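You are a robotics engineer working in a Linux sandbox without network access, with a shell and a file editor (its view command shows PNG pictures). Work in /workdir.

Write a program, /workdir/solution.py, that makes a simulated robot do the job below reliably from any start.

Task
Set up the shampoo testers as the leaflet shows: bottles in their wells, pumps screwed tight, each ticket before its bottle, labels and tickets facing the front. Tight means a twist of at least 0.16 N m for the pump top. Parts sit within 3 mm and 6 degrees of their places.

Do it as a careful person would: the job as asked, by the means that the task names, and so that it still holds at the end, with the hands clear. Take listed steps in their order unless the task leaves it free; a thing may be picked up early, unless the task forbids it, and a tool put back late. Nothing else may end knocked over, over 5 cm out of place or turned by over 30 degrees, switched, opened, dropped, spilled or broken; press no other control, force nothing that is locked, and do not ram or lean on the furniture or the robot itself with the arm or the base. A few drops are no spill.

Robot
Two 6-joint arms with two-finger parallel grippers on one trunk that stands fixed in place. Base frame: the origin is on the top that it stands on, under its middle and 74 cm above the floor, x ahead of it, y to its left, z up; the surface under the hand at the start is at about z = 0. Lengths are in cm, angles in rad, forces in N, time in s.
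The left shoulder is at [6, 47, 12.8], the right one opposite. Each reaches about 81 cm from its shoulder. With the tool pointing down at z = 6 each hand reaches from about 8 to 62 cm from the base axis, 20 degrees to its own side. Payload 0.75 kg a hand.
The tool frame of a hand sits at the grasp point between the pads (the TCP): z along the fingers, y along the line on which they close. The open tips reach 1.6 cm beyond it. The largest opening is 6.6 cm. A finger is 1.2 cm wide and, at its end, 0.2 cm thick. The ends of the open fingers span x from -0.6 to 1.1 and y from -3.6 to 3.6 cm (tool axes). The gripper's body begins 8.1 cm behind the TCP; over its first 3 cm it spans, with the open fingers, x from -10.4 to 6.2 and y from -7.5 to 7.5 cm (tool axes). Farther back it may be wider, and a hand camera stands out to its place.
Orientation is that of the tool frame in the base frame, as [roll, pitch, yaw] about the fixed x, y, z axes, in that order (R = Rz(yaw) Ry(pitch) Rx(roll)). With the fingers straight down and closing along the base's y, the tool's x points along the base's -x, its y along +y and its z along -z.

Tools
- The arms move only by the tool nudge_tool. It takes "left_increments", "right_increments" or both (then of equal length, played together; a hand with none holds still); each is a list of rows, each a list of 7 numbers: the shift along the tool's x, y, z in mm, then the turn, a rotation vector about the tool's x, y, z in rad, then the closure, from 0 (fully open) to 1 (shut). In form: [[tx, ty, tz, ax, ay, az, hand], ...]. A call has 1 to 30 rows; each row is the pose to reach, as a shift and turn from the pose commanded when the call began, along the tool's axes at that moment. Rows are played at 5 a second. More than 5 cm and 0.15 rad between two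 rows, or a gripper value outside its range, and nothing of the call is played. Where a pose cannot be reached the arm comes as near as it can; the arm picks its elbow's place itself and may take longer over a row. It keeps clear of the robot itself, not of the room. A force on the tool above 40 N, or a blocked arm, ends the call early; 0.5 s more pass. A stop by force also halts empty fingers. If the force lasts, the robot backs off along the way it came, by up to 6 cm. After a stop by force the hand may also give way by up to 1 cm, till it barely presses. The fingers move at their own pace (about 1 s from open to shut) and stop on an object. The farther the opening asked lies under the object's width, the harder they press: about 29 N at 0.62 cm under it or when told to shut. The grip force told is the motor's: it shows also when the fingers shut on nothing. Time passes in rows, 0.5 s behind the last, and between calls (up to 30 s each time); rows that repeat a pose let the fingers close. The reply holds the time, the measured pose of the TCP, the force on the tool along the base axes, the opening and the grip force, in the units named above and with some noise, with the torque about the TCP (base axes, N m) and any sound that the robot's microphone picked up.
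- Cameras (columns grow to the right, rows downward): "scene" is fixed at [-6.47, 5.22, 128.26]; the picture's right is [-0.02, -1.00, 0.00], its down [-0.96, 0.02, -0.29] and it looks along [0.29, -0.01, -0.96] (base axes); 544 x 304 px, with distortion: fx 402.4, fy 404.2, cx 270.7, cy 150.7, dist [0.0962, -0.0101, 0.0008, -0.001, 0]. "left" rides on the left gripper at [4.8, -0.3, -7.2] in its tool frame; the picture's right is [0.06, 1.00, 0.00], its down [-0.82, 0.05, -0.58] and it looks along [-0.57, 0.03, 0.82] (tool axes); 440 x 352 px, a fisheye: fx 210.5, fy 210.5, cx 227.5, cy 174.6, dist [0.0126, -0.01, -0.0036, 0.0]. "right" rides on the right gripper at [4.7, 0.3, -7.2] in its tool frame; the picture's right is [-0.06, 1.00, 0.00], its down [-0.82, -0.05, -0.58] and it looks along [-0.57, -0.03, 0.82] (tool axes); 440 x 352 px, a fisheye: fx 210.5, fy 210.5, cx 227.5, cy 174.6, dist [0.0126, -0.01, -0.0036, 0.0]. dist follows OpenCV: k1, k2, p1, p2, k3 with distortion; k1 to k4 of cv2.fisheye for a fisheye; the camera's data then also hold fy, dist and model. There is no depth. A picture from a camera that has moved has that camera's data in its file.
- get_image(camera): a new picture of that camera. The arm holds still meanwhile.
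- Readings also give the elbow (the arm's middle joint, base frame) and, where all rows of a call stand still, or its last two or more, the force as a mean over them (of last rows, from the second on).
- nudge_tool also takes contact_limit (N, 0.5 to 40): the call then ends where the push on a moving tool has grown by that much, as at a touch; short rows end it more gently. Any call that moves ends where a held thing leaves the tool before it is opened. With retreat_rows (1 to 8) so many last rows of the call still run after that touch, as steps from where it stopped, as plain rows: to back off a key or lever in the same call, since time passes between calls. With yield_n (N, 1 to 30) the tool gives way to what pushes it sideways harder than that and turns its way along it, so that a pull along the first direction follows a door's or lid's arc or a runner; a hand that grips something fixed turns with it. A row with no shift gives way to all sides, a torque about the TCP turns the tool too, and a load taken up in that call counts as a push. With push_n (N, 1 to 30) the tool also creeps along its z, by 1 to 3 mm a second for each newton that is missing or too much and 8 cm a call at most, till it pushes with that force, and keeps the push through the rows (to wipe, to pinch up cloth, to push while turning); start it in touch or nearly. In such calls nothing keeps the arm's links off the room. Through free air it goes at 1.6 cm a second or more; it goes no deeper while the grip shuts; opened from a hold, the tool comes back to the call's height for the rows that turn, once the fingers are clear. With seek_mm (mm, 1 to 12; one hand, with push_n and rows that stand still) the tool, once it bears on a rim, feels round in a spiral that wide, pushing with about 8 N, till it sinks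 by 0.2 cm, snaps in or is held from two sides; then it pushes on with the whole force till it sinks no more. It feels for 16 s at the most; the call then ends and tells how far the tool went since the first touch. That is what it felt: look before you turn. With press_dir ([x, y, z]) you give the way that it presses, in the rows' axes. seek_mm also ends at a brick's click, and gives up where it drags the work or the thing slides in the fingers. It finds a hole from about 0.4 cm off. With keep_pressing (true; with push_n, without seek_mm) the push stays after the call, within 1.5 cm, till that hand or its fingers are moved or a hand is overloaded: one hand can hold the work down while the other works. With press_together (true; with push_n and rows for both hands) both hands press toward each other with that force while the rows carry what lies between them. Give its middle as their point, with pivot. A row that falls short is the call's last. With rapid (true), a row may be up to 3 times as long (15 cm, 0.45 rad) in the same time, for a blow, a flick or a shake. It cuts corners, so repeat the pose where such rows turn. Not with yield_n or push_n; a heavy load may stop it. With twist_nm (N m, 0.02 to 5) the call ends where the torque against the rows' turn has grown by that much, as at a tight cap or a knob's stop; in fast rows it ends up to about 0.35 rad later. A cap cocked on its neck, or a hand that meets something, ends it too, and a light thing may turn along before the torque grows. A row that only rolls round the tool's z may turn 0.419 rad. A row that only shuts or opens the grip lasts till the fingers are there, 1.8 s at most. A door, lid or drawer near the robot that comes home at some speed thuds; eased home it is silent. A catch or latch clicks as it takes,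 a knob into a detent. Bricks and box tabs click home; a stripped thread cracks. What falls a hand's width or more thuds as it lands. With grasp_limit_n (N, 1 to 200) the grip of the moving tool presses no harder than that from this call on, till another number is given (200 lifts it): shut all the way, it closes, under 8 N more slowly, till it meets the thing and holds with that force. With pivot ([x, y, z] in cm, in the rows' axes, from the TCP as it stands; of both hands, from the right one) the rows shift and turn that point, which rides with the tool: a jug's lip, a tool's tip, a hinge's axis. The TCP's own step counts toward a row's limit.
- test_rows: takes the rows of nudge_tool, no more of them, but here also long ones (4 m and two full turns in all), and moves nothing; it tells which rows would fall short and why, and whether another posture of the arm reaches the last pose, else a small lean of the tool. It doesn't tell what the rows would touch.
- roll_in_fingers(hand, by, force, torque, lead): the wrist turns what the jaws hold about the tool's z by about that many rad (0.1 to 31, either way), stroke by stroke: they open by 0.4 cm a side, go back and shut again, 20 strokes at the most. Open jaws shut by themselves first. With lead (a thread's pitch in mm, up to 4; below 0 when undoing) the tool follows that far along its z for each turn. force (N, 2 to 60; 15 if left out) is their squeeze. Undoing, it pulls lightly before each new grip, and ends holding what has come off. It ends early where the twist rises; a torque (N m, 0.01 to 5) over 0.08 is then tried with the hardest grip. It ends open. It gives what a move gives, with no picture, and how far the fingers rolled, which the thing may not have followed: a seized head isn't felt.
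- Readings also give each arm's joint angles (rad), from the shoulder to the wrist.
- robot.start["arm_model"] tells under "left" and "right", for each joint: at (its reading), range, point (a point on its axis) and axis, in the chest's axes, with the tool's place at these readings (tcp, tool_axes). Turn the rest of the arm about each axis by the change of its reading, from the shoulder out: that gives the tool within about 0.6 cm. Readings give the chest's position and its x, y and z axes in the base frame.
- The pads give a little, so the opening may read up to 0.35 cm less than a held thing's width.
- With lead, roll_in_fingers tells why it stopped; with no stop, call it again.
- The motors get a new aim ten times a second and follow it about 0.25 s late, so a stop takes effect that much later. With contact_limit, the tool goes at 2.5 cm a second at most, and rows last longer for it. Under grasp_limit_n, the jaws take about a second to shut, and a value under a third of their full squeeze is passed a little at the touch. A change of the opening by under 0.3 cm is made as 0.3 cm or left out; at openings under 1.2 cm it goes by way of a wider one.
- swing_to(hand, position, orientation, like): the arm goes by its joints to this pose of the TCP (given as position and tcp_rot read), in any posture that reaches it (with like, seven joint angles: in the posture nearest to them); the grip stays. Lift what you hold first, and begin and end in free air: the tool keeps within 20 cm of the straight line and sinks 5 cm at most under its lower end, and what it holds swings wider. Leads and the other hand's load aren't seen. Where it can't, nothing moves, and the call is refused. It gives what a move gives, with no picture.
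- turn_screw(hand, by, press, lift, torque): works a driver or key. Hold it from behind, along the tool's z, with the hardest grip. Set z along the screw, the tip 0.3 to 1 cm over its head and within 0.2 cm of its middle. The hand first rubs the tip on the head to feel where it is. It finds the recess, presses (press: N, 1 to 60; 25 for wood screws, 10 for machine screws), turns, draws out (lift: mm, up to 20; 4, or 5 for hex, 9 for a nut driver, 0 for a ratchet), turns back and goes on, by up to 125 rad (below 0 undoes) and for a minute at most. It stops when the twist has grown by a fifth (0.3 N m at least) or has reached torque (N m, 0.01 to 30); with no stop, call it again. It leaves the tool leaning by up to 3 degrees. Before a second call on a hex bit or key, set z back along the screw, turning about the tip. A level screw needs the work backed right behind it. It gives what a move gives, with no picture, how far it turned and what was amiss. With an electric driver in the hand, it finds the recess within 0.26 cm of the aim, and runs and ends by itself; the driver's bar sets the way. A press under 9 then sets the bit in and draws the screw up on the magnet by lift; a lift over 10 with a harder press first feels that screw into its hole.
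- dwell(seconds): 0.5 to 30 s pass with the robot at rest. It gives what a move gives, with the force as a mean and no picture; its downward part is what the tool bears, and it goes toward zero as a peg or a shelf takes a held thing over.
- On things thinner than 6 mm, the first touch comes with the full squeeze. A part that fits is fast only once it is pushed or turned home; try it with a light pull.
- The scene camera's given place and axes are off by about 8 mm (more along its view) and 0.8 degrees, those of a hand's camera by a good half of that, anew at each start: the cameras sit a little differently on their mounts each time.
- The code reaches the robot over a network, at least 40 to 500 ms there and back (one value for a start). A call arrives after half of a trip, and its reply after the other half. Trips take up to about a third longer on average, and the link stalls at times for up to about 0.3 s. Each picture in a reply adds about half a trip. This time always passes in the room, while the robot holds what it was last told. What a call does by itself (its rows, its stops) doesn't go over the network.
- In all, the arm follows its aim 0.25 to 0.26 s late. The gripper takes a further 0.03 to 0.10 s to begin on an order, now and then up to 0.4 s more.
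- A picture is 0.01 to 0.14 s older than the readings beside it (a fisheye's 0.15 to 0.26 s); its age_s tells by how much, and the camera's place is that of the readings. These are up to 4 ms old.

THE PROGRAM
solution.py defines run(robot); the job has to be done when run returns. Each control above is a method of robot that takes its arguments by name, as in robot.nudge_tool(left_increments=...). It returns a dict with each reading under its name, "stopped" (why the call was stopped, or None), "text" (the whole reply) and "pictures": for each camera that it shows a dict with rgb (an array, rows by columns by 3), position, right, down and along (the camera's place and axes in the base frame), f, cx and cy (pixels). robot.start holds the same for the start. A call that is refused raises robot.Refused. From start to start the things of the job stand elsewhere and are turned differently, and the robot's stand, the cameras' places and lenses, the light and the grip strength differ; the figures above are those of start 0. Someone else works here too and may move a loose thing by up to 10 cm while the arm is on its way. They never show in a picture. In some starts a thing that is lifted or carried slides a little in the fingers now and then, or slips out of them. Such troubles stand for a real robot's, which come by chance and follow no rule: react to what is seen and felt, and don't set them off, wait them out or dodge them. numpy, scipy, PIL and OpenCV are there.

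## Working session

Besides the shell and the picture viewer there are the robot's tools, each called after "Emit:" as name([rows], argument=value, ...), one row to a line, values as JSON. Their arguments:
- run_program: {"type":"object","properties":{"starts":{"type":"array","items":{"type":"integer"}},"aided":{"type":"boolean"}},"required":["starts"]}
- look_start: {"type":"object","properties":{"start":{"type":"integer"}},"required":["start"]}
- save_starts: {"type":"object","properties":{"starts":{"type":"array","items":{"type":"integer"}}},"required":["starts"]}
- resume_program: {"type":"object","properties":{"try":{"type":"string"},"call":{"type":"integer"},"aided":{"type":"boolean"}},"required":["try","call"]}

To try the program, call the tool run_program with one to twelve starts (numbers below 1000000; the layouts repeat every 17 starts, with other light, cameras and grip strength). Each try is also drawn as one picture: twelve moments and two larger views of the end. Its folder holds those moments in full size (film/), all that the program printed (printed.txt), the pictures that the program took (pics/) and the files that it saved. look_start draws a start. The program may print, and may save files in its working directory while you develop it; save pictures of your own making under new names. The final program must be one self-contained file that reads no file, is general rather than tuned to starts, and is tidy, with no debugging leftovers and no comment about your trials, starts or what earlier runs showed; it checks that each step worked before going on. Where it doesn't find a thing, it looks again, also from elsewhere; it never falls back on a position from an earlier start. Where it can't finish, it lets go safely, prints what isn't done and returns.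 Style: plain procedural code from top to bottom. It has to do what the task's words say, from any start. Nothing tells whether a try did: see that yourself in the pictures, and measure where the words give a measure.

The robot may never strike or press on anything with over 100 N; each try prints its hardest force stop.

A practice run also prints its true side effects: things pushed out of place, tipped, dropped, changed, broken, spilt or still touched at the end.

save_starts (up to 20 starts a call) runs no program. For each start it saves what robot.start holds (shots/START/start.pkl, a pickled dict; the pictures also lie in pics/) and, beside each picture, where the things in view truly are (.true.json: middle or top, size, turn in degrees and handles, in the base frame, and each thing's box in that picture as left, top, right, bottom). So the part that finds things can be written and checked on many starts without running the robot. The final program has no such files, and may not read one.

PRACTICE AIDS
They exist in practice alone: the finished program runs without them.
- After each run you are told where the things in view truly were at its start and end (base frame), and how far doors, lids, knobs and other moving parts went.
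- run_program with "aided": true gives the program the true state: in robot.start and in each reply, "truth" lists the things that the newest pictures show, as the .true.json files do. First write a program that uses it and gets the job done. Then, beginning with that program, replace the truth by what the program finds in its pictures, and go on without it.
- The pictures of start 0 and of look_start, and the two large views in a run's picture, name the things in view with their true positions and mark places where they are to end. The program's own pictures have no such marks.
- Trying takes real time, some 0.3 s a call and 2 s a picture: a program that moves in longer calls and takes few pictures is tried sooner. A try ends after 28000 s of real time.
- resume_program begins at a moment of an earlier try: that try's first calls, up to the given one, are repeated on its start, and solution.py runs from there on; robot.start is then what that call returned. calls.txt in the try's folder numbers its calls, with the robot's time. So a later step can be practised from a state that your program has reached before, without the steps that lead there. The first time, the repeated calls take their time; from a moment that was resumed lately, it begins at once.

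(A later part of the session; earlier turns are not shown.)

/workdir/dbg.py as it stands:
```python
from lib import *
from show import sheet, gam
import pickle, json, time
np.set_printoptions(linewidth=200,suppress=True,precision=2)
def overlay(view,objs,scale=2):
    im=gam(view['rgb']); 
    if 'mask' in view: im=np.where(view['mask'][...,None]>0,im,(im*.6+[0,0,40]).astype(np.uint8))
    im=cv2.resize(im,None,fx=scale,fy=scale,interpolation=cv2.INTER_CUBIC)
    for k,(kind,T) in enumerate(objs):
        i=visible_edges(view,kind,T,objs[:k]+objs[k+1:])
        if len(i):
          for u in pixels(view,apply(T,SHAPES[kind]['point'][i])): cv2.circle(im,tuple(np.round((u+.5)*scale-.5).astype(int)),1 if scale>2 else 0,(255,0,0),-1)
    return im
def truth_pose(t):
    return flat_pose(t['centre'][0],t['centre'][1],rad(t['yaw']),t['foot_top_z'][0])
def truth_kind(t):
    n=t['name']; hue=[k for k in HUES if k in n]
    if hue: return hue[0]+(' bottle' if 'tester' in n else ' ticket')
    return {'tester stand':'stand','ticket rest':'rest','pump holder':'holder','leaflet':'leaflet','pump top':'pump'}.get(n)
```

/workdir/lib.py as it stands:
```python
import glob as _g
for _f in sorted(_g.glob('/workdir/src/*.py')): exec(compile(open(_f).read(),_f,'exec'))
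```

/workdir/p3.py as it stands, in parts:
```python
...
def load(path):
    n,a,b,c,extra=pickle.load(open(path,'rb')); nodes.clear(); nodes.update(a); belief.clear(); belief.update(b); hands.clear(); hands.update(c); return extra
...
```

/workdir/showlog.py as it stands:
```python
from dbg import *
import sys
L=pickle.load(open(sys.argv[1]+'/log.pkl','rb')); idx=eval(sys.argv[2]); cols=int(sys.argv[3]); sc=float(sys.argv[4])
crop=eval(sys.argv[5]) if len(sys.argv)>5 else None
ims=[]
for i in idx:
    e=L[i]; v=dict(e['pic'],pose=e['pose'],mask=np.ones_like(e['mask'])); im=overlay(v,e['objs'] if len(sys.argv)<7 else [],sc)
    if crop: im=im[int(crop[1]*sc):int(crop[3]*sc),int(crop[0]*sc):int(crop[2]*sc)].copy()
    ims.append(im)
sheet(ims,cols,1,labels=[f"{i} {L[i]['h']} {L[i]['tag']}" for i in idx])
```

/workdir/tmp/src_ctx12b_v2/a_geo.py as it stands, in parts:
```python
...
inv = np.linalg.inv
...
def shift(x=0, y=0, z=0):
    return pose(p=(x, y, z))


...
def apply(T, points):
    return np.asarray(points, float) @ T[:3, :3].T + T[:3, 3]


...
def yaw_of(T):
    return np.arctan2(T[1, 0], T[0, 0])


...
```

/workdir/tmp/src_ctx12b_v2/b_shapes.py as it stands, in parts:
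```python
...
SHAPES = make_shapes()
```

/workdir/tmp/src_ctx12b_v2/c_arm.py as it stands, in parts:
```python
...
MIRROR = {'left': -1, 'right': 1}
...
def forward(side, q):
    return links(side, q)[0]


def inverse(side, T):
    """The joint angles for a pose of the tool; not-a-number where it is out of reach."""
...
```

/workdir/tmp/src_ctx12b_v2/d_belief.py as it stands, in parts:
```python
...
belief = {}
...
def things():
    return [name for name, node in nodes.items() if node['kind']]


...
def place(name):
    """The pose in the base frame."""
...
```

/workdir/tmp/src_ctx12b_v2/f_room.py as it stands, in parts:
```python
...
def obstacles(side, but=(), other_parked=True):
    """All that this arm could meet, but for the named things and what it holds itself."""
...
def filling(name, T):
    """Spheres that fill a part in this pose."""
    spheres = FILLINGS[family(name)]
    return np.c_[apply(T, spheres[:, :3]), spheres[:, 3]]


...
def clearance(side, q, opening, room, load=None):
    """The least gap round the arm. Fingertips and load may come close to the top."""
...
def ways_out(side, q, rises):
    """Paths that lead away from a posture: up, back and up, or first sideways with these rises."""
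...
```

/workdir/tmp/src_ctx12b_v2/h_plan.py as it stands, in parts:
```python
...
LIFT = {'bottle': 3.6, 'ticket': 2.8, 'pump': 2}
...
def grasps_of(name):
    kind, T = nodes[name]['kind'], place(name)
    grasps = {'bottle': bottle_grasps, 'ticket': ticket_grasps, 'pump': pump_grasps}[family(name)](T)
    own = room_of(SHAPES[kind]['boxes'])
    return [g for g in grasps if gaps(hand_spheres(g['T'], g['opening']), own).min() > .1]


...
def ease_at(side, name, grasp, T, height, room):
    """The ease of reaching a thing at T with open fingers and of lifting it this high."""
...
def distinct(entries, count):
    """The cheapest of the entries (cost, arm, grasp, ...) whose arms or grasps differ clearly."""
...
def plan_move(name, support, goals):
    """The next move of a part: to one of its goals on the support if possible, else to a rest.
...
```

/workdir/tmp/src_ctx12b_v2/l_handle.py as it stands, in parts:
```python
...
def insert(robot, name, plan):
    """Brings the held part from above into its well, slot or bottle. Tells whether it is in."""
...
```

```bash
cd /workdir && cat src/f_room.py src/g_move.py
```

```text
# ---------------------------------------------------------------- free room and paths
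# A path is a list of joint vectors. Obstacles are boxes with rounded upright edges.

ROBOT_BOXES = [(shift(*centre), np.array([r, r, height]), r) for centre, r, height in [
    ((0, 0, 0), 4.5, 120), ((0, 0, 0), 5.5, 5), ((6, 47, 0), 11, 2.5), ((6, -47, 0), 11, 2.5),
    ((6, 47, 0), 7, 8), ((6, -47, 0), 7, 8)]]
PARKED = {side: pose(DOWN, (20, -45 * MIRROR[side], 27)) for side in MIRROR}


def room_of(boxes):
    frames, half, rounding = (np.array(column) for column in zip(*boxes))
    half[:, :2] -= rounding[:, None]
    return dict(back=inv(frames)[:, :3], half=half, rounding=rounding)


OWN_BASE = {side: room_of([(shift(*SHOULDER[side][:2]), [8.6, 8.6, 4.6], 8.6)]) for side in MIRROR}


def boxes_of(names):
    return [(place(name) @ local, half, r) for name in names
            for local, half, r in SHAPES[nodes[name]['kind']]['boxes']]


def obstacles(side, but=(), other_parked=True):
    """All that this arm could meet, but for the named things and what it holds itself."""
    boxes = ROBOT_BOXES + belief['clutter'] + boxes_of(
        name for name in things() if name not in but and nodes[name]['parent'] != side)
    other = OTHER[side]
    if other_parked:
        arm = arm_spheres(other, inverse(other, PARKED[other]), FULL_OPENING)[-14:]
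    else:
        arm = arm_spheres(other, true_joints(other), nodes[other + ' arm']['opening'])
    return dict(room_of(boxes), arm=arm)


def gaps(spheres, room):
    """The distance of each sphere from the nearest box."""
    local = room['back'][:, :, :3] @ spheres[:, :3].T + room['back'][:, :, 3:]
    x, y, z = (abs(local) - room['half'][:, :, None]).transpose(1, 0, 2)
    across = (np.hypot(np.maximum(x, 0), np.maximum(y, 0)) + np.minimum(np.maximum(x, y), 0)
              - room['rounding'][:, None])
    distance = (np.hypot(np.maximum(across, 0), np.maximum(z, 0))
                + np.minimum(np.maximum(across, z), 0))
    return distance.min(0) - spheres[:, 3]


FILLINGS = {
    'pump': np.array([[0, 0, z, .2] for z in np.linspace(TUBE_TIP + .2, -2, 8)]
                     + [[0, 0, -1, .46], [0, 0, .9, 1.55], [0, 0, 2.4, 1.15], [0, -2.6, 2.9, .35]]),
    'bottle': np.array([[x, y, z, 1] for x in (-1.16, 1.16) for y in (-1.16, 1.16)
                        for z in (1, 2.7, 4.4, 6, 7.6)] + [[0, 0, 9.4, 1.1]]),
    'ticket': np.array([[x, 0, z, .15] for x in np.linspace(-2.85, 2.85, 7)
                        for z in np.linspace(.15, 5.05, 6)])}


def family(name):
    return next(word for word in FILLINGS if word in name)


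def filling(name, T):
    """Spheres that fill a part in this pose."""
    spheres = FILLINGS[family(name)]
    return np.c_[apply(T, spheres[:, :3]), spheres[:, 3]]


def load_of(side):
    return next((name for name in things() if nodes[name]['parent'] == side), None)


def load_spheres(side):
    """The held thing's spheres in the tool's frame, or None."""
    name = load_of(side)
    return filling(name, nodes[name]['T']) if name else None


def sphere_gap(A, B):
    return (norm(A[:, None, :3] - B[:, :3], axis=2) - A[:, 3:] - B[:, 3]).min()


def clearance(side, q, opening, room, load=None):
    """The least gap round the arm. Fingertips and load may come close to the top."""
    spheres, tips = arm_spheres(side, q, opening), 2 * len(FINGER_SPHERES)
    least = min(gaps(spheres[:-10], OWN_BASE[side]).min() - 4.3,
                sphere_gap(spheres[:-10], spheres[-5:] * [1, 1, 1, 0]) - 6.2)
    spheres = np.delete(spheres, -5, 0)
    spheres[tips:, 3] += 0.4
    low = spheres[:, 2] - spheres[:, 3]
    least = min(least, 5 * low[:tips].min(), low[tips:].min(), sphere_gap(spheres, room['arm']) - 4)
    if load is not None:
        load = np.c_[apply(forward(side, q), load[:, :3]), load[:, 3]]
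        least = min(least, (load[:, 2] - load[:, 3]).min() + 1)
        spheres = np.r_[spheres, load]
    return min(gaps(spheres, room).min(), least)


def within_range(path):
    """No joint gets out of its range, or farther out of it than it begins."""
    return min(joint_room(q) for q in path) >= min(0, joint_room(path[0]) - .01)


def path_is_clear(side, path, opening, room, load, margin):
    """The margin is eased at an end of the path that lies nearer than that to something."""
    if not within_range(path):
        return False
    ends = [clearance(side, path[k], opening, room, load) for k in (0, -1)]
    lowest = min(forward(side, path[k])[2, 3] for k in (0, -1)) - .5
    for k in np.random.default_rng(0).permutation(len(path)):
        need = min(margin, ends[0] - .15 + .12 * k, ends[1] - .15 + .12 * (len(path) - 1 - k))
        if (clearance(side, path[k], opening, room, load) < need
                or forward(side, path[k])[2, 3] < min(lowest, 15)):
            return False
    return True


def joint_line(*postures):
    path = [postures[0]]
    for a, b in zip(postures, postures[1:]):
        path += list(np.linspace(a, b, 2 + int(abs((b - a) * [1, 1, .8, .5, .5, .3]).max() / .03)))[1:]
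    return path


def straight(side, A, B):
    distance, angle = apart(A, B)
    return [inverse(side, between(A, B, s))
            for s in np.linspace(0, 1, 2 + int(max(distance / 1.2, angle / .08)))]


def is_smooth(path):
    path = np.array(path)
    return not np.isnan(path).any() and abs(np.diff(path, axis=0)).max() < .5


def level_carry(side, A, B, long_way):
    """A path on which the tool turns about the vertical alone, so that a load stays upright."""
    angle = yaw_of(B @ inv(A))
    angle -= long_way * 2 * np.pi * np.sign(angle)
    end = pose(rz(angle) @ A[:3, :3], B[:3, 3])
    count = 2 + int(max(norm(B[:3, 3] - A[:3, 3]) / 1.5, abs(angle) / .08))
    return [inverse(side, pose(between(end, B, s)[:3, :3] @ end[:3, :3].T @ rz(s * angle) @ A[:3, :3],
                               A[:3, 3] + s * (B[:3, 3] - A[:3, 3])))
            for s in np.linspace(0, 1, count)]


def ways_out(side, q, rises):
    """Paths that lead away from a posture: up, back and up, or first sideways with these rises."""
    T = forward(side, q)
    inward = unit((SHOULDER[side] - T[:3, 3]) * [1, 1, 0])
    moves = [(T, height) for height in (4, 9, 15, 21)]
    if T[2, 2] > -.97:
        moves += [(T @ shift(z=-7), height) for height in (0, 7)]
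    moves += [(shift(*rz(way) @ [7, 0, rise]) @ T, 15.5 - rise)
              for rise in rises for way in rad(np.arange(0, 360, 45))]
    paths = [[q]]
    for corner, height in moves:
        for lean in (0, .3, .7, 1.2):
            path = straight(side, T, corner)[:-1] + straight(
                side, corner, shift(*height * (lean * inward + [0, 0, 1])) @ corner)[1:]
            if is_smooth(path) and within_range(path):
                paths.append(path)
                break
    return paths


def find_path(side, a, b, opening, room, load, upright, cramped=False):
    """A clear path between two postures, or None."""
    def crossings(p, q):
        if upright:
            return [level_carry(side, forward(side, p), forward(side, q), way) for way in (0, 1)]
        high = np.r_[(p[0] + q[0]) / 2, -.1, 1.45, 0, 1.5, (p[5] + q[5]) / 2]
        drawn_in = [np.r_[end[0], -.5, 1.6, 0, 1.2, end[5]] for end in (p, q)]
        return [joint_line(p, *vias, q) for vias in ([], [high], drawn_in)]

    rises = (0, 4, 10) if cramped else (1.5,) * int(load is not None and forward(side, a)[2, 3] < 7)
    pairs = sorted(product(ways_out(side, a, rises), ways_out(side, b, ())),
                   key=lambda pair: len(pair[0]) + len(pair[1]))
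    for margin in (1.5, .75) if load is None else (2.5, 1.5, .75):
        for up, down in pairs:
            for across in crossings(up[-1], down[-1]):
                path = up[:-1] + across + down[-2::-1]
                if is_smooth(path) and path_is_clear(side, path, opening, room, load, margin):
                    return path
    return None


# ---------------------------------------------------------------- moving the arms
# The joints are soft: each command is set off by the expected sag, and by the friction against
# the way in which a joint is driven. Friction and a bias are learnt from where the arm rests.

SAG = np.array([0, 3.2, 2.5, 20, 14, 0]) / 1000
FRICTION = np.array([4, 11, 9, 2.5, 3, 5.5]) / 1000
hands = {}


def begin_hands(start):
    for side in MIRROR:
        hands[side] = dict(command=reading(start, side), closure=0, way=np.zeros(6),
                           bias=np.zeros(6), friction=FRICTION, emptied=False)


def sag(side, q):
    T, axes, points = links(side, q)
    weights = [((points[1] + points[2]) / 2, .8, 2), (.55 * points[2] + .45 * points[3], .75, 4),
               (points[3] + 7 * T[:3, 2], .75, 6)]
    return SAG * sum(mass * .098 * (np.cross(centre - points, [0, 0, -1]) * axes).sum(1)
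                     * (np.arange(6) < joints) for centre, mass, joints in weights)


def command_for(side, q):
    hand = hands[side]
    return forward(side, q - nodes[side + ' arm']['offsets'] - sag(side, q)
                   + hand['friction'] * hand['way'] + hand['bias'])


def note(reply):
    take_readings(reply)
    return reply


def send(robot, side, commands, **options):
    """Plays these commanded poses as rows, with more rows between those that lie far apart."""
    hand, waiting = hands[side], list(commands)
    while waiting:
        back, rows = inv(hand['command']), []
        while waiting and len(rows) < 30:
            distance, angle = apart(hand['command'], waiting[0])
            if distance > 4.8 or angle > .145:
                waiting.insert(0, between(hand['command'], waiting[0], .5))
            else:
                hand['command'] = waiting.pop(0)
                step = pose_step(back @ hand['command'])
                rows.append([*(10 * step[:3]).tolist(), *step[3:].tolist(), hand['closure']])
        reply = note(robot.nudge_tool(**{side + '_increments': rows}, **options))
        if reply['stopped']:
            hand['emptied'] |= 'left the tool' in reply['stopped']
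            get_in_step(robot, side)
            break
    return reply


def timed(side, path, speed):
    """Spreads a path over rows, starting and ending gently. The speed is in cm a row."""
    poses = [forward(side, q) for q in path]
    lengths = [max(distance, 32 * angle, 20 * abs(b - a).max(), 1e-6) for a, b, (distance, angle)
               in zip(path, path[1:], map(apart, poses, poses[1:]))]
    along = np.r_[0, np.cumsum(lengths)]
    count = int(np.ceil(along[-1] / speed)) + (2 if along[-1] > speed / 2 else 0)
    pace = np.minimum(np.minimum(np.arange(count) + 1, count - np.arange(count)), 3) if count > 4 \
        else np.ones(count)
    marks = np.cumsum(pace) / pace.sum() * along[-1]
    return np.array([np.interp(marks, along, column) for column in np.array(path).T]).T


def play(robot, side, path, speed=3, driven=1, **options):
    hand, commands, last = hands[side], [], path[0]
    for q in timed(side, path, speed):
        hand['way'] = driven * np.where(abs(q - last) > 3e-4, np.sign(q - last), hand['way'])
        commands.append(command_for(side, q))
        last = q
    return send(robot, side, commands + commands[-1:] * 2, **options)


def joints_for(side, T):
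    return inverse(side, T @ inv(nodes[side]['T']))


def settle(robot, side, T, tolerance=.12, tries=4):
    """Corrects the pose of a hand in free air. Returns how far off it is left.

    Only the joints that matter are driven; the others rest in the middle of their friction."""
    hand = hands[side]
    for attempt in range(tries + 1):
        now, H = true_joints(side), place(side)
        miss = np.r_[(T - H)[:3, 3], 8 * turn_of(T[:3, :3] @ H[:3, :3].T)]
        if norm(miss) < tolerance or attempt == tries:
            return norm(miss)
        _, axes, points = links(side, now)
        J = np.c_[np.cross(axes, H[:3, 3] - points), 8 * axes].T
        step = np.linalg.solve(J.T @ J + 9 * np.eye(6), J.T @ miss)
        step *= abs(step) * norm(J, axis=0) > .25 * norm(miss)
        hand['way'] = np.sign(step)
        send(robot, side, [command_for(side, now + step)] * 3)
        short = np.clip(now + step - true_joints(side), -.008, .008)
        hand['friction'] = np.clip(hand['friction'] + .35 * short * hand['way'], FRICTION / 2,
                                   2 * FRICTION)
        hand['bias'] = np.clip(hand['bias'] + .35 * short, -.012, .012)


def get_in_step(robot, side):
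    """Makes the commanded pose known again; the hand stays where it is."""
    hand = hands[side]
    hand.update(way=np.zeros(6), bias=np.zeros(6))
    for T in (command_for(side, true_joints(side)), reading(belief['reply'], side)):
        hand['command'] = T
        angles = Rotation.from_matrix(T[:3, :3]).as_euler('xyz')
        try:
            note(robot.swing_to(hand=side, position=T[:3, 3].tolist(), orientation=angles.tolist(),
                                like=list(belief['reply'][side + '_joint angles'])))
            return
        except robot.Refused:
            continue


def relax(robot, side):
    """Takes the strain off a hand that presses on something."""
    play(robot, side, [true_joints(side)] * 2, driven=0)


def set_opening(robot, side, opening, **options):
    hands[side].update(closure=float(np.clip(1 - opening / FULL_OPENING, 0, 1)), emptied=False)
    return send(robot, side, [hands[side]['command']] * 2, **options)


def slide(robot, side, T, speed=1.5):
    """Moves the hand in a straight line, as far as the joints allow."""
    now = true_joints(side)
    path = straight(side, forward(side, now), T @ inv(nodes[side]['T']))[1:]
    allowed = takewhile(lambda q: joint_room(q) > -.13 and abs(q - now).max() < 2, path)
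    play(robot, side, [now, now, *allowed], speed)


def reach(robot, side, T, tolerance):
    """Moves the hand a short way and corrects its pose. Tells whether nothing was in the way."""
    slide(robot, side, T, 1)
    if apart(place(side), T)[0] < 1.3 and settle(robot, side, T, tolerance, 5) < .5:
        return True
    get_in_step(robot, side)
    return False


def go_to(robot, side, T, upright=False, speed=3):
    """Moves the hand to a pose on a clear path. Tells whether it got there."""
    goal = joints_for(side, T)
    if joint_room(goal) < 0:
        return False
    task = (side, true_joints(side), goal, nodes[side + ' arm']['opening'],
            obstacles(side, other_parked=False), load_spheres(side), upright)
    path = find_path(*task) or find_path(*task, cramped=True)
    hands[side]['bias'] = np.zeros(6)
    if path is None or play(robot, side, path, speed)['stopped']:
        return False
    if apart(place(side), T)[0] > 1.2:
        get_in_step(robot, side)
    return True


def park(robot, side):
    return (apart(place(side), PARKED[side])[0] < 4
            or go_to(robot, side, PARKED[side], speed=4))


def travel(robot, side, T, **options):
    """Only one arm is out at a time."""
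    return park(robot, OTHER[side]) and go_to(robot, side, T, **options)
```

```bash
cd /workdir && cat > tmp/q1.py <<'E'
import sys; sys.path.insert(0,'/workdir')
from p3 import *
ex=load('runs/063_start161/cp_plan120p.pkl'); print(ex)
for n in things(): print(n, place(n)[:3,3], np.degrees(yaw_of(place(n))).round(), place(n)[:3,2])
for b in belief['clutter']: print('clutter', b[0][:3,3], b[1], b[2])
name='pump 3'
T=place(name); gr=grasps_of(name); print(len(gr))
for side in MIRROR:
    room=obstacles(side,[name])
    vals=[ease_at(side,name,g,T,LIFT['pump'],room) for g in gr]
    print(side,sum(v>0 for v in vals), sorted(np.round(vals,2))[-10:])
E
time python tmp/q1.py; ls runs/063_start161/pics | head -30; python showlog.py runs/063_start161 "[14,15,16]" 3 1
```

```text
{'name': 'pump 3', 'support': 'stand', 'goals': [array([[ 1.  ,  0.  ,  0.  ,  9.5 ],
       [ 0.  ,  1.  ,  0.  ,  1.75],
       [ 0.  ,  0.  ,  1.  , 10.6 ],
       [ 0.  ,  0.  ,  0.  ,  1.  ]]), array([[ 0.97, -0.26,  0.  ,  8.72],
       [ 0.26,  0.97,  0.  ,  4.15],
       [ 0.  ,  0.  ,  1.  , 10.6 ],
       [ 0.  ,  0.  ,  0.  ,  1.  ]]), array([[ 0.87, -0.5 ,  0.  ,  7.35],
       [ 0.5 ,  0.87,  0.  ,  6.27],
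       [ 0.  ,  0.  ,  1.  , 10.6 ],
       [ 0.  ,  0.  ,  0.  ,  1.  ]]), array([[ 0.71, -0.71,  0.  ,  5.48],
       [ 0.71,  0.71,  0.  ,  7.95],
       [ 0.  ,  0.  ,  1.  , 10.6 ],
       [ 0.  ,  0.  ,  0.  ,  1.  ]]), array([[ 0.5 , -0.87,  0.  ,  3.23],
       [ 0.87,  0.5 ,  0.  ,  9.1 ],
       [ 0.  ,  0.  ,  1.  , 10.6 ],
       [ 0.  ,  0.  ,  0.  ,  1.  ]]), array([[ 0.26, -0.97,  0.  ,  0.77],
       [ 0.97,  0.26,  0.  ,  9.63],
       [ 0.  ,  0.  ,  1.  , 10.6 ],
       [ 0.  ,  0.  ,  0.  ,  1.  ]]), array([[ 0.  , -1.  ,  0.  , -1.75],
       [ 1.  ,  0.  ,  0.  ,  9.5 ],
       [ 0.  ,  0.  ,  1.  , 10.6 ],
       [ 0.  ,  0.  ,  0.  ,  1.  ]]), array([[-0.26, -0.97,  0.  , -4.15],
       [ 0.97, -0.26,  0.  ,  8.72],
       [ 0.  ,  0.  ,  1.  , 10.6 ],
       [ 0.  ,  0.  ,  0.  ,  1.  ]]), array([[-0.5 , -0.87,  0.  , -6.27],
       [ 0.87, -0.5 ,  0.  ,  7.35],
       [ 0.  ,  0.  ,  1.  , 10.6 ],
       [ 0.  ,  0.  ,  0.  ,  1.  ]]), array([[-0.71, -0.71,  0.  , -7.95],
       [ 0.71, -0.71,  0.  ,  5.48],
       [ 0.  ,  0.  ,  1.  , 10.6 ],
       [ 0.  ,  0.  ,  0.  ,  1.  ]]), array([[-0.87, -0.5 ,  0.  , -9.1 ],
       [ 0.5 , -0.87,  0.  ,  3.23],
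       [ 0.  ,  0.  ,  1.  , 10.6 ],
       [ 0.  ,  0.  ,  0.  ,  1.  ]]), array([[-0.97, -0.26,  0.  , -9.63],
       [ 0.26, -0.97,  0.  ,  0.77],
       [ 0.  ,  0.  ,  1.  , 10.6 ],
       [ 0.  ,  0.  ,  0.  ,  1.  ]]), array([[-1.  , -0.  ,  0.  , -9.5 ],
       [ 0.  , -1.  ,  0.  , -1.75],
       [ 0.  ,  0.  ,  1.  , 10.6 ],
       [ 0.  ,  0.  ,  0.  ,  1.  ]]), array([[-0.97,  0.26,  0.  , -8.72],
       [-0.26, -0.97,  0.  , -4.15],
       [ 0.  ,  0.  ,  1.  , 10.6 ],
       [ 0.  ,  0.  ,  0.  ,  1.  ]]), array([[-0.87,  0.5 ,  0.  , -7.35],
       [-0.5 , -0.87,  0.  , -6.27],
       [ 0.  ,  0.  ,  1.  , 10.6 ],
       [ 0.  ,  0.  ,  0.  ,  1.  ]]), array([[-0.71,  0.71,  0.  , -5.48],
       [-0.71, -0.71,  0.  , -7.95],
       [ 0.  ,  0.  ,  1.  , 10.6 ],
       [ 0.  ,  0.  ,  0.  ,  1.  ]]), array([[-0.5 ,  0.87,  0.  , -3.23],
       [-0.87, -0.5 ,  0.  , -9.1 ],
       [ 0.  ,  0.  ,  1.  , 10.6 ],
       [ 0.  ,  0.  ,  0.  ,  1.  ]]), array([[-0.26,  0.97,  0.  , -0.77],
       [-0.97, -0.26,  0.  , -9.63],
       [ 0.  ,  0.  ,  1.  , 10.6 ],
       [ 0.  ,  0.  ,  0.  ,  1.  ]]), array([[-0.  ,  1.  ,  0.  ,  1.75],
       [-1.  , -0.  ,  0.  , -9.5 ],
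       [ 0.  ,  0.  ,  1.  , 10.6 ],
       [ 0.  ,  0.  ,  0.  ,  1.  ]]), array([[ 0.26,  0.97,  0.  ,  4.15],
       [-0.97,  0.26,  0.  , -8.72],
       [ 0.  ,  0.  ,  1.  , 10.6 ],
       [ 0.  ,  0.  ,  0.  ,  1.  ]]), array([[ 0.5 ,  0.87,  0.  ,  6.27],
       [-0.87,  0.5 ,  0.  , -7.35],
       [ 0.  ,  0.  ,  1.  , 10.6 ],
       [ 0.  ,  0.  ,  0.  ,  1.  ]]), array([[ 0.71,  0.71,  0.  ,  7.95],
       [-0.71,  0.71,  0.  , -5.48],
       [ 0.  ,  0.  ,  1.  , 10.6 ],
       [ 0.  ,  0.  ,  0.  ,  1.  ]]), array([[ 0.87,  0.5 ,  0.  ,  9.1 ],
       [-0.5 ,  0.87,  0.  , -3.23],
       [ 0.  ,  0.  ,  1.  , 10.6 ],
       [ 0.  ,  0.  ,  0.  ,  1.  ]]), array([[ 0.97,  0.26,  0.  ,  9.63],
       [-0.26,  0.97,  0.  , -0.77],
       [ 0.  ,  0.  ,  1.  , 10.6 ],
       [ 0.  ,  0.  ,  0.  ,  1.  ]])]}
stand [34.79 10.49  0.  ] -85.0 [0. 0. 1.]
rest [21.27  6.46  0.  ] 85.0 [0. 0. 1.]
holder [ 37.66 -12.98   0.  ] 95.0 [-0.  0.  1.]
leaflet [65.94  9.87  0.  ] -86.0 [0. 0. 1.]
fig bottle [33.71 36.98 -0.  ] -95.0 [-0. -0.  1.]
olive bottle [45.34 34.66 -0.  ] -133.0 [-0. -0.  1.]
almond bottle [20.73 28.89 -0.  ] 116.0 [-0. -0.  1.]
fig ticket [21.27  6.51  0.48] -96.0 [ 0.02 -0.    1.  ]
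olive ticket [20.6  -1.06  0.49] -94.0 [-0.01  0.    1.  ]
almond ticket [21.94 13.96  0.51] -95.0 [0.01 0.   1.  ]
pump 1 [ 20.81 -24.43   1.56] -86.0 [-1.   -0.04  0.01]
pump 2 [ 44.7  -19.5    1.62] 7.0 [ 0.18 -0.98 -0.02]
pump 3 [35.25 -9.54  1.96] -48.0 [-0.79 -0.62  0.03]
clutter [63.5 64.5  0. ] [ 6.5  1.5 11.5] 0
clutter [39.  62.5  0. ] [ 2.5  3.  11.5] 0
clutter [37. 50.  0.] [ 8.5  6.5 11.5] 0
clutter [16.75 64.25  0.  ] [ 2.75  1.75 11.5 ] 0
1527
left 51 [np.float64(0.36), np.float64(0.39), np.float64(0.42), np.float64(0.43), np.float64(0.45), np.float64(0.48), np.float64(0.51), np.float64(0.57), np.float64(0.59), np.float64(0.65)]
right 45 [np.float64(0.36), np.float64(0.39), np.float64(0.4), np.float64(0.42), np.float64(0.43), np.float64(0.45), np.float64(0.48), np.float64(0.59), np.float64(0.64), np.float64(0.66)]
000_left.json
000_left.png
000_right.json
000_right.png
000_scene.json
000_scene.png
009_left.json
009_left.png
013_left.json
013_left.png
017_left.json
017_left.png
021_left.json
021_left.png
025_left.json
025_left.png
029_left.json
029_left.png
035_right.json
035_right.png
039_right.json
039_right.png
043_right.json
043_right.png
046_right.json
046_right.png
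050_right.json
050_right.png
054_right.json
054_right.png
real	0m1.103s
user	0m1.184s
sys	0m0.052s
```

```bash
cd /workdir && cat > tmp/q1.py <<'E'
import sys; sys.path.insert(0,'/workdir')
from p3 import *
import lib
ex=load('runs/063_start161/cp_plan120p.pkl')
name='pump 3'
T=place(name); print(T)
orig=lib.can_carry
def cc(side,name,grasp,start,end,room):
    r=orig(side,name,grasp,start,end,room)
    load_=filling(name,inv(grasp['T']))
    a,b=(inverse(side,X@grasp['T']) for X in (start,end))
    print(side, grasp['T'][:3,3], 'to', end[:3,3], r, 'ends', clearance(side,a,grasp['width'],room,load_).round(2), clearance(side,b,grasp['width'],room,load_).round(2), a, b)
    return r
lib.can_carry=cc
print(lib.plan_move(name,'stand',ex['goals']))
H=place('holder'); print('in holder frame', (inv(H)@T)[:3,3], (inv(H)@T)[:3,2], apply(inv(H)@T, np.array([[0,0,-8.2],[0,0,3.3]])))
print(SHAPES['holder']['boxes'])
E
time python tmp/q1.py
```

```text
[[ 0.28 -0.55 -0.79 35.25]
 [-0.3   0.72 -0.62 -9.54]
 [ 0.91  0.41  0.03  1.96]
 [ 0.    0.    0.    1.  ]]
right [ 0.72  0.76 -1.27] to [ 36.   -30.     3.58] False ends 0.87 3.03 [ 1.04  0.72  1.14 -0.33  1.54 -2.6 ] [ 0.17  0.2   2.11  0.65  1.1  -0.61]
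right [ 0.72  0.76 -1.27] to [ 36.   -27.     3.58] False ends 0.87 3.03 [ 1.04  0.72  1.14 -0.33  1.54 -2.6 ] [ 0.25  0.21  2.08  0.68  1.06 -0.55]
right [ 0.72  0.76 -1.27] to [ 42.   -30.     3.58] False ends 0.87 3.03 [ 1.04  0.72  1.14 -0.33  1.54 -2.6 ] [0.29 0.07 2.29 0.89 0.44 0.18]
right [ 0.72  0.76 -1.27] to [ 36.   -33.     3.58] False ends 0.87 3.03 [ 1.04  0.72  1.14 -0.33  1.54 -2.6 ] [ 0.67  0.39  1.8  -0.41  1.41 -2.19]
right [ 0.72  0.76 -1.27] to [ 33.   -30.     3.58] False ends 0.87 3.03 [ 1.04  0.72  1.14 -0.33  1.54 -2.6 ] [ 0.94  0.12  2.22 -0.75  0.96 -2.63]
right [ 0.73  0.71 -1.45] to [ 36.   -30.     3.58] False ends 0.92 3.03 [ 1.    0.85  0.89 -0.24  1.77  0.41] [0.16 0.1  2.25 0.78 0.91 2.35]
right [ 0.73  0.71 -1.45] to [ 36.   -27.     3.58] False ends 0.92 3.03 [ 1.    0.85  0.89 -0.24  1.77  0.41] [0.25 0.11 2.23 0.8  0.87 2.42]
right [ 0.73  0.71 -1.45] to [ 39.   -30.     3.58] False ends 0.92 3.03 [ 1.    0.85  0.89 -0.24  1.77  0.41] [ 0.49  0.62  1.39 -0.07  1.72  1.13]
right [ 0.73  0.71 -1.45] to [ 15.   -15.     3.58] False ends 0.92 3.03 [ 1.    0.85  0.89 -0.24  1.77  0.41] [ 1.63 -0.02  2.41 -0.93  0.64 -0.14]
right [ 0.73  0.71 -1.45] to [ 36.   -33.     3.58] False ends 0.92 3.03 [ 1.    0.85  0.89 -0.24  1.77  0.41] [ 0.6   0.45  1.69 -0.29  1.53  0.79]
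right [ 0.73  0.71 -1.45] to [ 15.   -15.     3.58] False ends 0.92 3.03 [ 1.    0.85  0.89 -0.24  1.77  0.41] [ 0.95 -0.01  2.4   0.88  0.75  2.49]
right [ 0.81  0.67 -3.45] to [ 36.   -30.     3.58] False ends 0.92 2.78 [ 1.    0.69  1.15 -0.26  1.4   0.4 ] [ 0.68  0.39  1.75 -0.39  1.31  0.85]
right [ 0.81  0.67 -3.45] to [ 39.   -30.     3.58] False ends 0.92 3.01 [ 1.    0.69  1.15 -0.26  1.4   0.4 ] [ 0.63  0.45  1.63 -0.4   1.34  0.8 ]
right [ 0.81  0.67 -3.45] to [ 42.   -30.     3.58] False ends 0.92 3.03 [ 1.    0.69  1.15 -0.26  1.4   0.4 ] [ 0.6   0.53  1.51 -0.4   1.38  0.75]
right [ 0.81  0.67 -3.45] to [ 36.   -33.     3.58] False ends 0.92 2.92 [ 1.    0.69  1.15 -0.26  1.4   0.4 ] [ 0.69 -0.04  2.37 -0.59  0.5  -0.38]
right [ 0.72  0.76 -1.27] to [ 39.   -30.     3.58] False ends 0.87 3.03 [ 1.04  0.72  1.14 -0.33  1.54 -2.6 ] [ 0.31  0.54  1.53  0.23  1.62 -1.19]
right [ 0.81  0.67 -3.45] to [ 12.   -12.     3.58] False ends 0.92 2.24 [ 1.    0.69  1.15 -0.26  1.4   0.4 ] [1.12 0.21 2.03 0.44 1.18 2.49]
right [ 0.89  0.55 -4.22] to [ 42.   -30.     3.58] False ends 0.92 3.03 [ 0.94  0.68  1.16 -0.12  1.35  0.47] [ 0.42  0.09  2.15  0.34  0.68 -2.27]
right [ 0.89  0.55 -4.22] to [ 33.   -30.     3.58] False ends 0.92 2.86 [ 0.94  0.68  1.16 -0.12  1.35  0.47] [ 0.79  0.11  2.12 -0.41  0.84  0.18]
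right [ 0.89  0.55 -4.22] to [ 36.   -33.     3.58] False ends 0.92 3.03 [ 0.94  0.68  1.16 -0.12  1.35  0.47] [ 0.65  0.01  2.26 -0.29  0.62 -0.54]
None
in holder frame [3.62 2.13 1.96] [-0.55  0.83  0.03] [[ 8.17 -4.69  1.69]
 [ 1.79  4.88  2.07]]
[(array([[1. , 0. , 0. , 0. ],
       [0. , 1. , 0. , 0. ],
       [0. , 0. , 1. , 0.2],
       [0. , 0. , 0. , 1. ]]), array([ 4. , 11.4,  0.2]), np.float64(0.0)), (array([[1. , 0. , 0. , 0. ],
       [0. , 1. , 0. , 0. ],
       [0. , 0. , 1. , 9.6],
       [0. , 0. , 0. , 1. ]]), array([ 2.2, 11.4,  0.2]), np.float64(0.0)), (array([[  1. ,   0. ,   0. ,   0. ],
       [  0. ,   1. ,   0. , -11.2],
       [  0. ,   0. ,   1. ,   4.9],
       [  0. ,   0. ,   0. ,   1. ]]), array([2.2, 0.2, 4.5]), np.float64(0.0)), (array([[ 1. ,  0. ,  0. ,  0. ],
       [ 0. ,  1. ,  0. , 11.2],
       [ 0. ,  0. ,  1. ,  4.9],
       [ 0. ,  0. ,  0. ,  1. ]]), array([2.2, 0.2, 4.5]), np.float64(0.0))]
real	0m45.013s
user	0m44.911s
sys	0m0.071s
```

View /workdir/tmp/a.png

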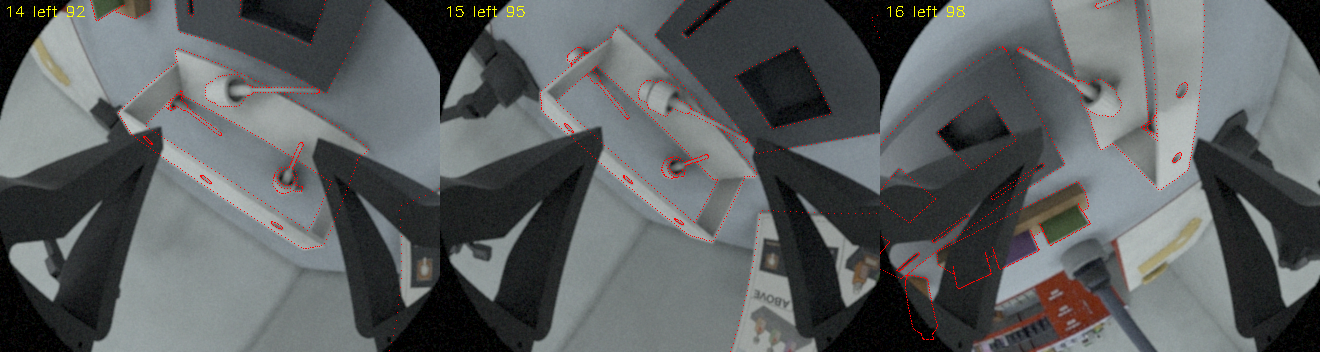

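```bash
cd /workdir && cat > tmp/q1.py <<'E'
import sys; sys.path.insert(0,'/workdir')
from p3 import *
import lib
ex=load('runs/063_start161/cp_plan120p.pkl')
name='pump 3'
T=place(name); gr=grasps_of(name)
for side in MIRROR:
    room=obstacles(side,[name])
    ps=[(g['cost']+2*(1-v)**2,side,g) for g in gr for v in [ease_at(side,name,g,T,LIFT['pump'],room)] if v>0]
    for c,s,g in distinct(ps,10):
        load_=filling(name,inv(g['T'])); a=inverse(side,shift(z=2)@T@g['T'])
        res=[]
        for rises in ((1.5,),(0,4,10)):
            ok=[]
            for p in ways_out(side,a,rises):
                top=forward(side,p[-1])
                if top[2,3]>15:
                    cl=[clearance(side,q,g['width'],room,load_) for q in p]
                    need=[min(.75,cl[0]-.15+.12*k) for k in range(len(p))]
                    ok.append(round(min(np.array(cl)-need),2))
            res.append(sorted(ok)[-3:])
        print(side,round(c,2),g['T'][:3,3],res)
E
time python tmp/q1.py
```

```text
left 1.87 [ 0.78  0.58 -1.59] [[np.float64(-0.29), np.float64(-0.17), np.float64(0.17)], [np.float64(0.11), np.float64(0.17), np.float64(0.17)]]
left 1.93 [ 0.78  0.64 -1.5 ] [[np.float64(-0.37), np.float64(-0.29), np.float64(-0.12)], [np.float64(0.02), np.float64(0.11), np.float64(0.17)]]
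left 2.16 [ 0.72  0.76 -1.27] [[np.float64(-0.37), np.float64(-0.29), np.float64(-0.21)], [np.float64(0.02), np.float64(0.11), np.float64(0.15)]]
left 2.31 [ 0.81  0.67 -3.45] [[np.float64(-0.37), np.float64(-0.29), np.float64(0.17)], [np.float64(0.11), np.float64(0.17), np.float64(0.17)]]
left 2.44 [ 0.77  0.7  -1.34] [[np.float64(-0.29), np.float64(-0.21), np.float64(-0.15)], [np.float64(0.1), np.float64(0.11), np.float64(0.15)]]
left 2.65 [ 0.76  0.54 -1.68] [[np.float64(-0.29), np.float64(-0.09), np.float64(0.17)], [np.float64(0.11), np.float64(0.17), np.float64(0.17)]]
left 2.89 [ 0.72  0.74 -3.41] [[np.float64(-0.37), np.float64(-0.29), np.float64(0.17)], [np.float64(0.02), np.float64(0.11), np.float64(0.17)]]
left 3.11 [ 0.78  0.68 -3.26] [[np.float64(-0.37), np.float64(-0.29), np.float64(-0.15)], [np.float64(0.02), np.float64(0.11), np.float64(0.17)]]
left 3.16 [ 0.64  0.82 -1.33] [[np.float64(-0.37), np.float64(-0.29), np.float64(0.11)], [np.float64(0.11), np.float64(0.11), np.float64(0.17)]]
left 3.29 [ 0.53  0.84 -2.69] [[np.float64(-0.46), np.float64(-0.01), np.float64(0.07)], [np.float64(0.15), np.float64(0.15), np.float64(0.15)]]
right 2.16 [ 0.72  0.76 -1.27] [[np.float64(-0.46), np.float64(-0.37), np.float64(-0.21)], [np.float64(-0.08), np.float64(-0.03), np.float64(0.11)]]
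right 2.23 [ 0.73  0.71 -1.45] [[np.float64(-2.0), np.float64(-1.77), np.float64(-0.71)], [np.float64(-1.5), np.float64(-1.13), np.float64(-0.03)]]
right 2.31 [ 0.81  0.67 -3.45] [[np.float64(-0.48), np.float64(-0.46), np.float64(-0.37)], [np.float64(-0.08), np.float64(-0.03), np.float64(0.11)]]
right 2.39 [ 0.89  0.55 -4.22] [[np.float64(-1.25), np.float64(-0.46), np.float64(-0.37)], [np.float64(-0.08), np.float64(-0.03), np.float64(0.11)]]
right 2.66 [ 0.91  0.49 -3.15] [[np.float64(-2.01), np.float64(-1.25), np.float64(-0.37)], [np.float64(-0.96), np.float64(-0.03), np.float64(0.11)]]
right 2.89 [ 0.72  0.74 -3.41] [[np.float64(-0.46), np.float64(-0.37), np.float64(-0.29)], [np.float64(0.02), np.float64(0.11), np.float64(0.17)]]
right 2.91 [ 0.8   0.61 -1.5 ] [[np.float64(-2.02), np.float64(-1.77), np.float64(-0.71)], [np.float64(-1.5), np.float64(-1.13), np.float64(-0.03)]]
right 3.0 [ 0.92  0.5  -4.22] [[np.float64(-0.85), np.float64(-0.46), np.float64(-0.37)], [np.float64(-0.08), np.float64(-0.03), np.float64(0.11)]]
right 3.29 [ 0.53  0.84 -2.69] [[np.float64(-0.46), np.float64(-0.01), np.float64(0.07)], [np.float64(0.15), np.float64(0.15), np.float64(0.15)]]
right 3.39 [ 0.96  0.43 -5.39] [[np.float64(-1.25), np.float64(-0.46), np.float64(-0.39)], [np.float64(-0.08), np.float64(-0.03), np.float64(0.11)]]
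real	0m6.240s
user	0m6.333s
sys	0m0.036s
```

```bash
cd /workdir && cat anom.sh; cat runs/063_start164/printed.txt | cut -c1-180 | grep -v '^$' | grep -n -i -E 'recheck|find stand|TEXT|DROP|False|stop|VERDICT|lose' | head -70; ls runs/063_start164 | grep -v cp_
```

```text
#!/bin/bash
# anom.sh RUNPREFIX : oddities of each start
for d in runs/$1_start*; do echo "== ${d#runs/} $(grep -c 'dip ' $d/printed.txt) dips, moves $(grep -c ' pick_up [a-z]* [a-z0-9]* <' $d/printed.txt), $(grep -o 'VERDICT [A-Z]*' $d/printed.txt)"
grep -E 'False|lose|-> None|STOP|TEXT|failed|let_go|feel_in|put_aside|find_fallen|Traceback|Error|Not done|~([1-9]|0\.[7-9])' $d/printed.txt | grep -v ' roll ' | sed -E 's/^ *([0-9]+) +[0-9]+ +/\1 /; s/ est\[.*//' | cut -c1-${W:-130} | head -${N:-14}; done
2:  44    90   find stand -> True 
73: 130   295   put_down -> False 
82: 159   337   find stand -> True 
83: 159   337   recheck_fixtures  -> None 
90: 172   360    STOP nudge_tool stopped in row 7 (left hand): the held thing left the tool; the commanded pose is now the measured one
92: 175   366     lose fig bottle -> None 
93: 176   368   pick_up -> False 
99: 192   398   recheck_fixtures  -> None 
129: 244   508    STOP nudge_tool stopped in row 8 (left hand): the held thing left the tool; the commanded pose is now the measured one
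130: 244   508    TEXT heard: thud
132: 245   512   put_down -> False 
134: 247   515    lose olive bottle -> None 
140: 263   548   recheck_fixtures  -> None 
232: 448   912   put_down -> False 
239: 466   946   recheck_fixtures  -> None 
248: 484   986    DROP pump 1 from [31.49  1.44  4.67] to [27.24  6.66  2.  ] tilt 90 yaw 89.0
250: 484   986   put_down -> False 
252: 486   989    lose pump 1 -> None 
258: 502  1018   recheck_fixtures  -> None 
290: 576  1178    lower 0 -> False 0.77 Fz 4.4
300: 596  1225   roll 3.30@0.13 did 3.29 False z12.20 Mz0.09 open2.98 g33.3
304: 610  1259   roll 3.30@0.13 did 3.29 False z12.32 Mz0.12 open2.98 g33.3
308: 624  1292   roll 3.30@0.13 did 3.29 False z12.19 Mz0.09 open2.98 g32.8
316: 644  1335   roll -0.10@0.13 did -0.10 False z12.06 Mz-0.06 open2.98 g33.3
354: 733  1490   roll 3.30@0.13 did 3.29 False z12.78 Mz0.13 open3.01 g33.1
358: 748  1526   roll 3.30@0.13 did 3.29 False z12.44 Mz0.09 open2.98 g33.4
362: 766  1570   roll 3.30@0.13 did 3.29 False z12.32 Mz0.09 open2.98 g33.3
370: 788  1614   roll -0.02@0.13 did -0.02 False z12.24 Mz-0.05 open2.98 g32.6
383: 813  1668    TEXT heard: thud
384: 816  1671    DROP pump 3 from [17.45 -2.4  16.85] to [18.79  3.58  2.2 ] tilt 90 yaw 79.0
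386: 816  1671   put_down -> False 
388: 818  1674    lose pump 3 -> None 
394: 835  1711   recheck_fixtures  -> None 
425: 905  1864    lower 0 -> False 0.71 Fz 7.4
448: 961  1983   roll 1.20@0.22 did 1.19 False z12.95 Mz0.1 open3.1 g32.9
453: 979  2032   roll 1.20@0.22 did 1.19 False z12.83 Mz0.12 open3.13 g33.2
465:1020  2124   roll 1.20@0.22 did 1.19 False z12.02 Mz0.08 open2.98 g32.5
470:1037  2168   roll 1.20@0.22 did 1.19 False z12.38 Mz0.17 open3.1 g33.1
477:1058  2210   roll -0.07@0.13 did -0.07 False z12.10 Mz-0.07 open3.01 g33.0
588:VERDICT OK 2538s 1256 calls fb 0.1/-1/0 ft 0.2/0/0 fp 13.4 ob 0.1/0/0 ot 0.1/0/0 op 13.4 ab 0.1/-1/0 at 0.1/0/2 ap 13.4
calls.txt
film
film.png
log.pkl
moves.pkl
pics
printed.txt
solution.py
```

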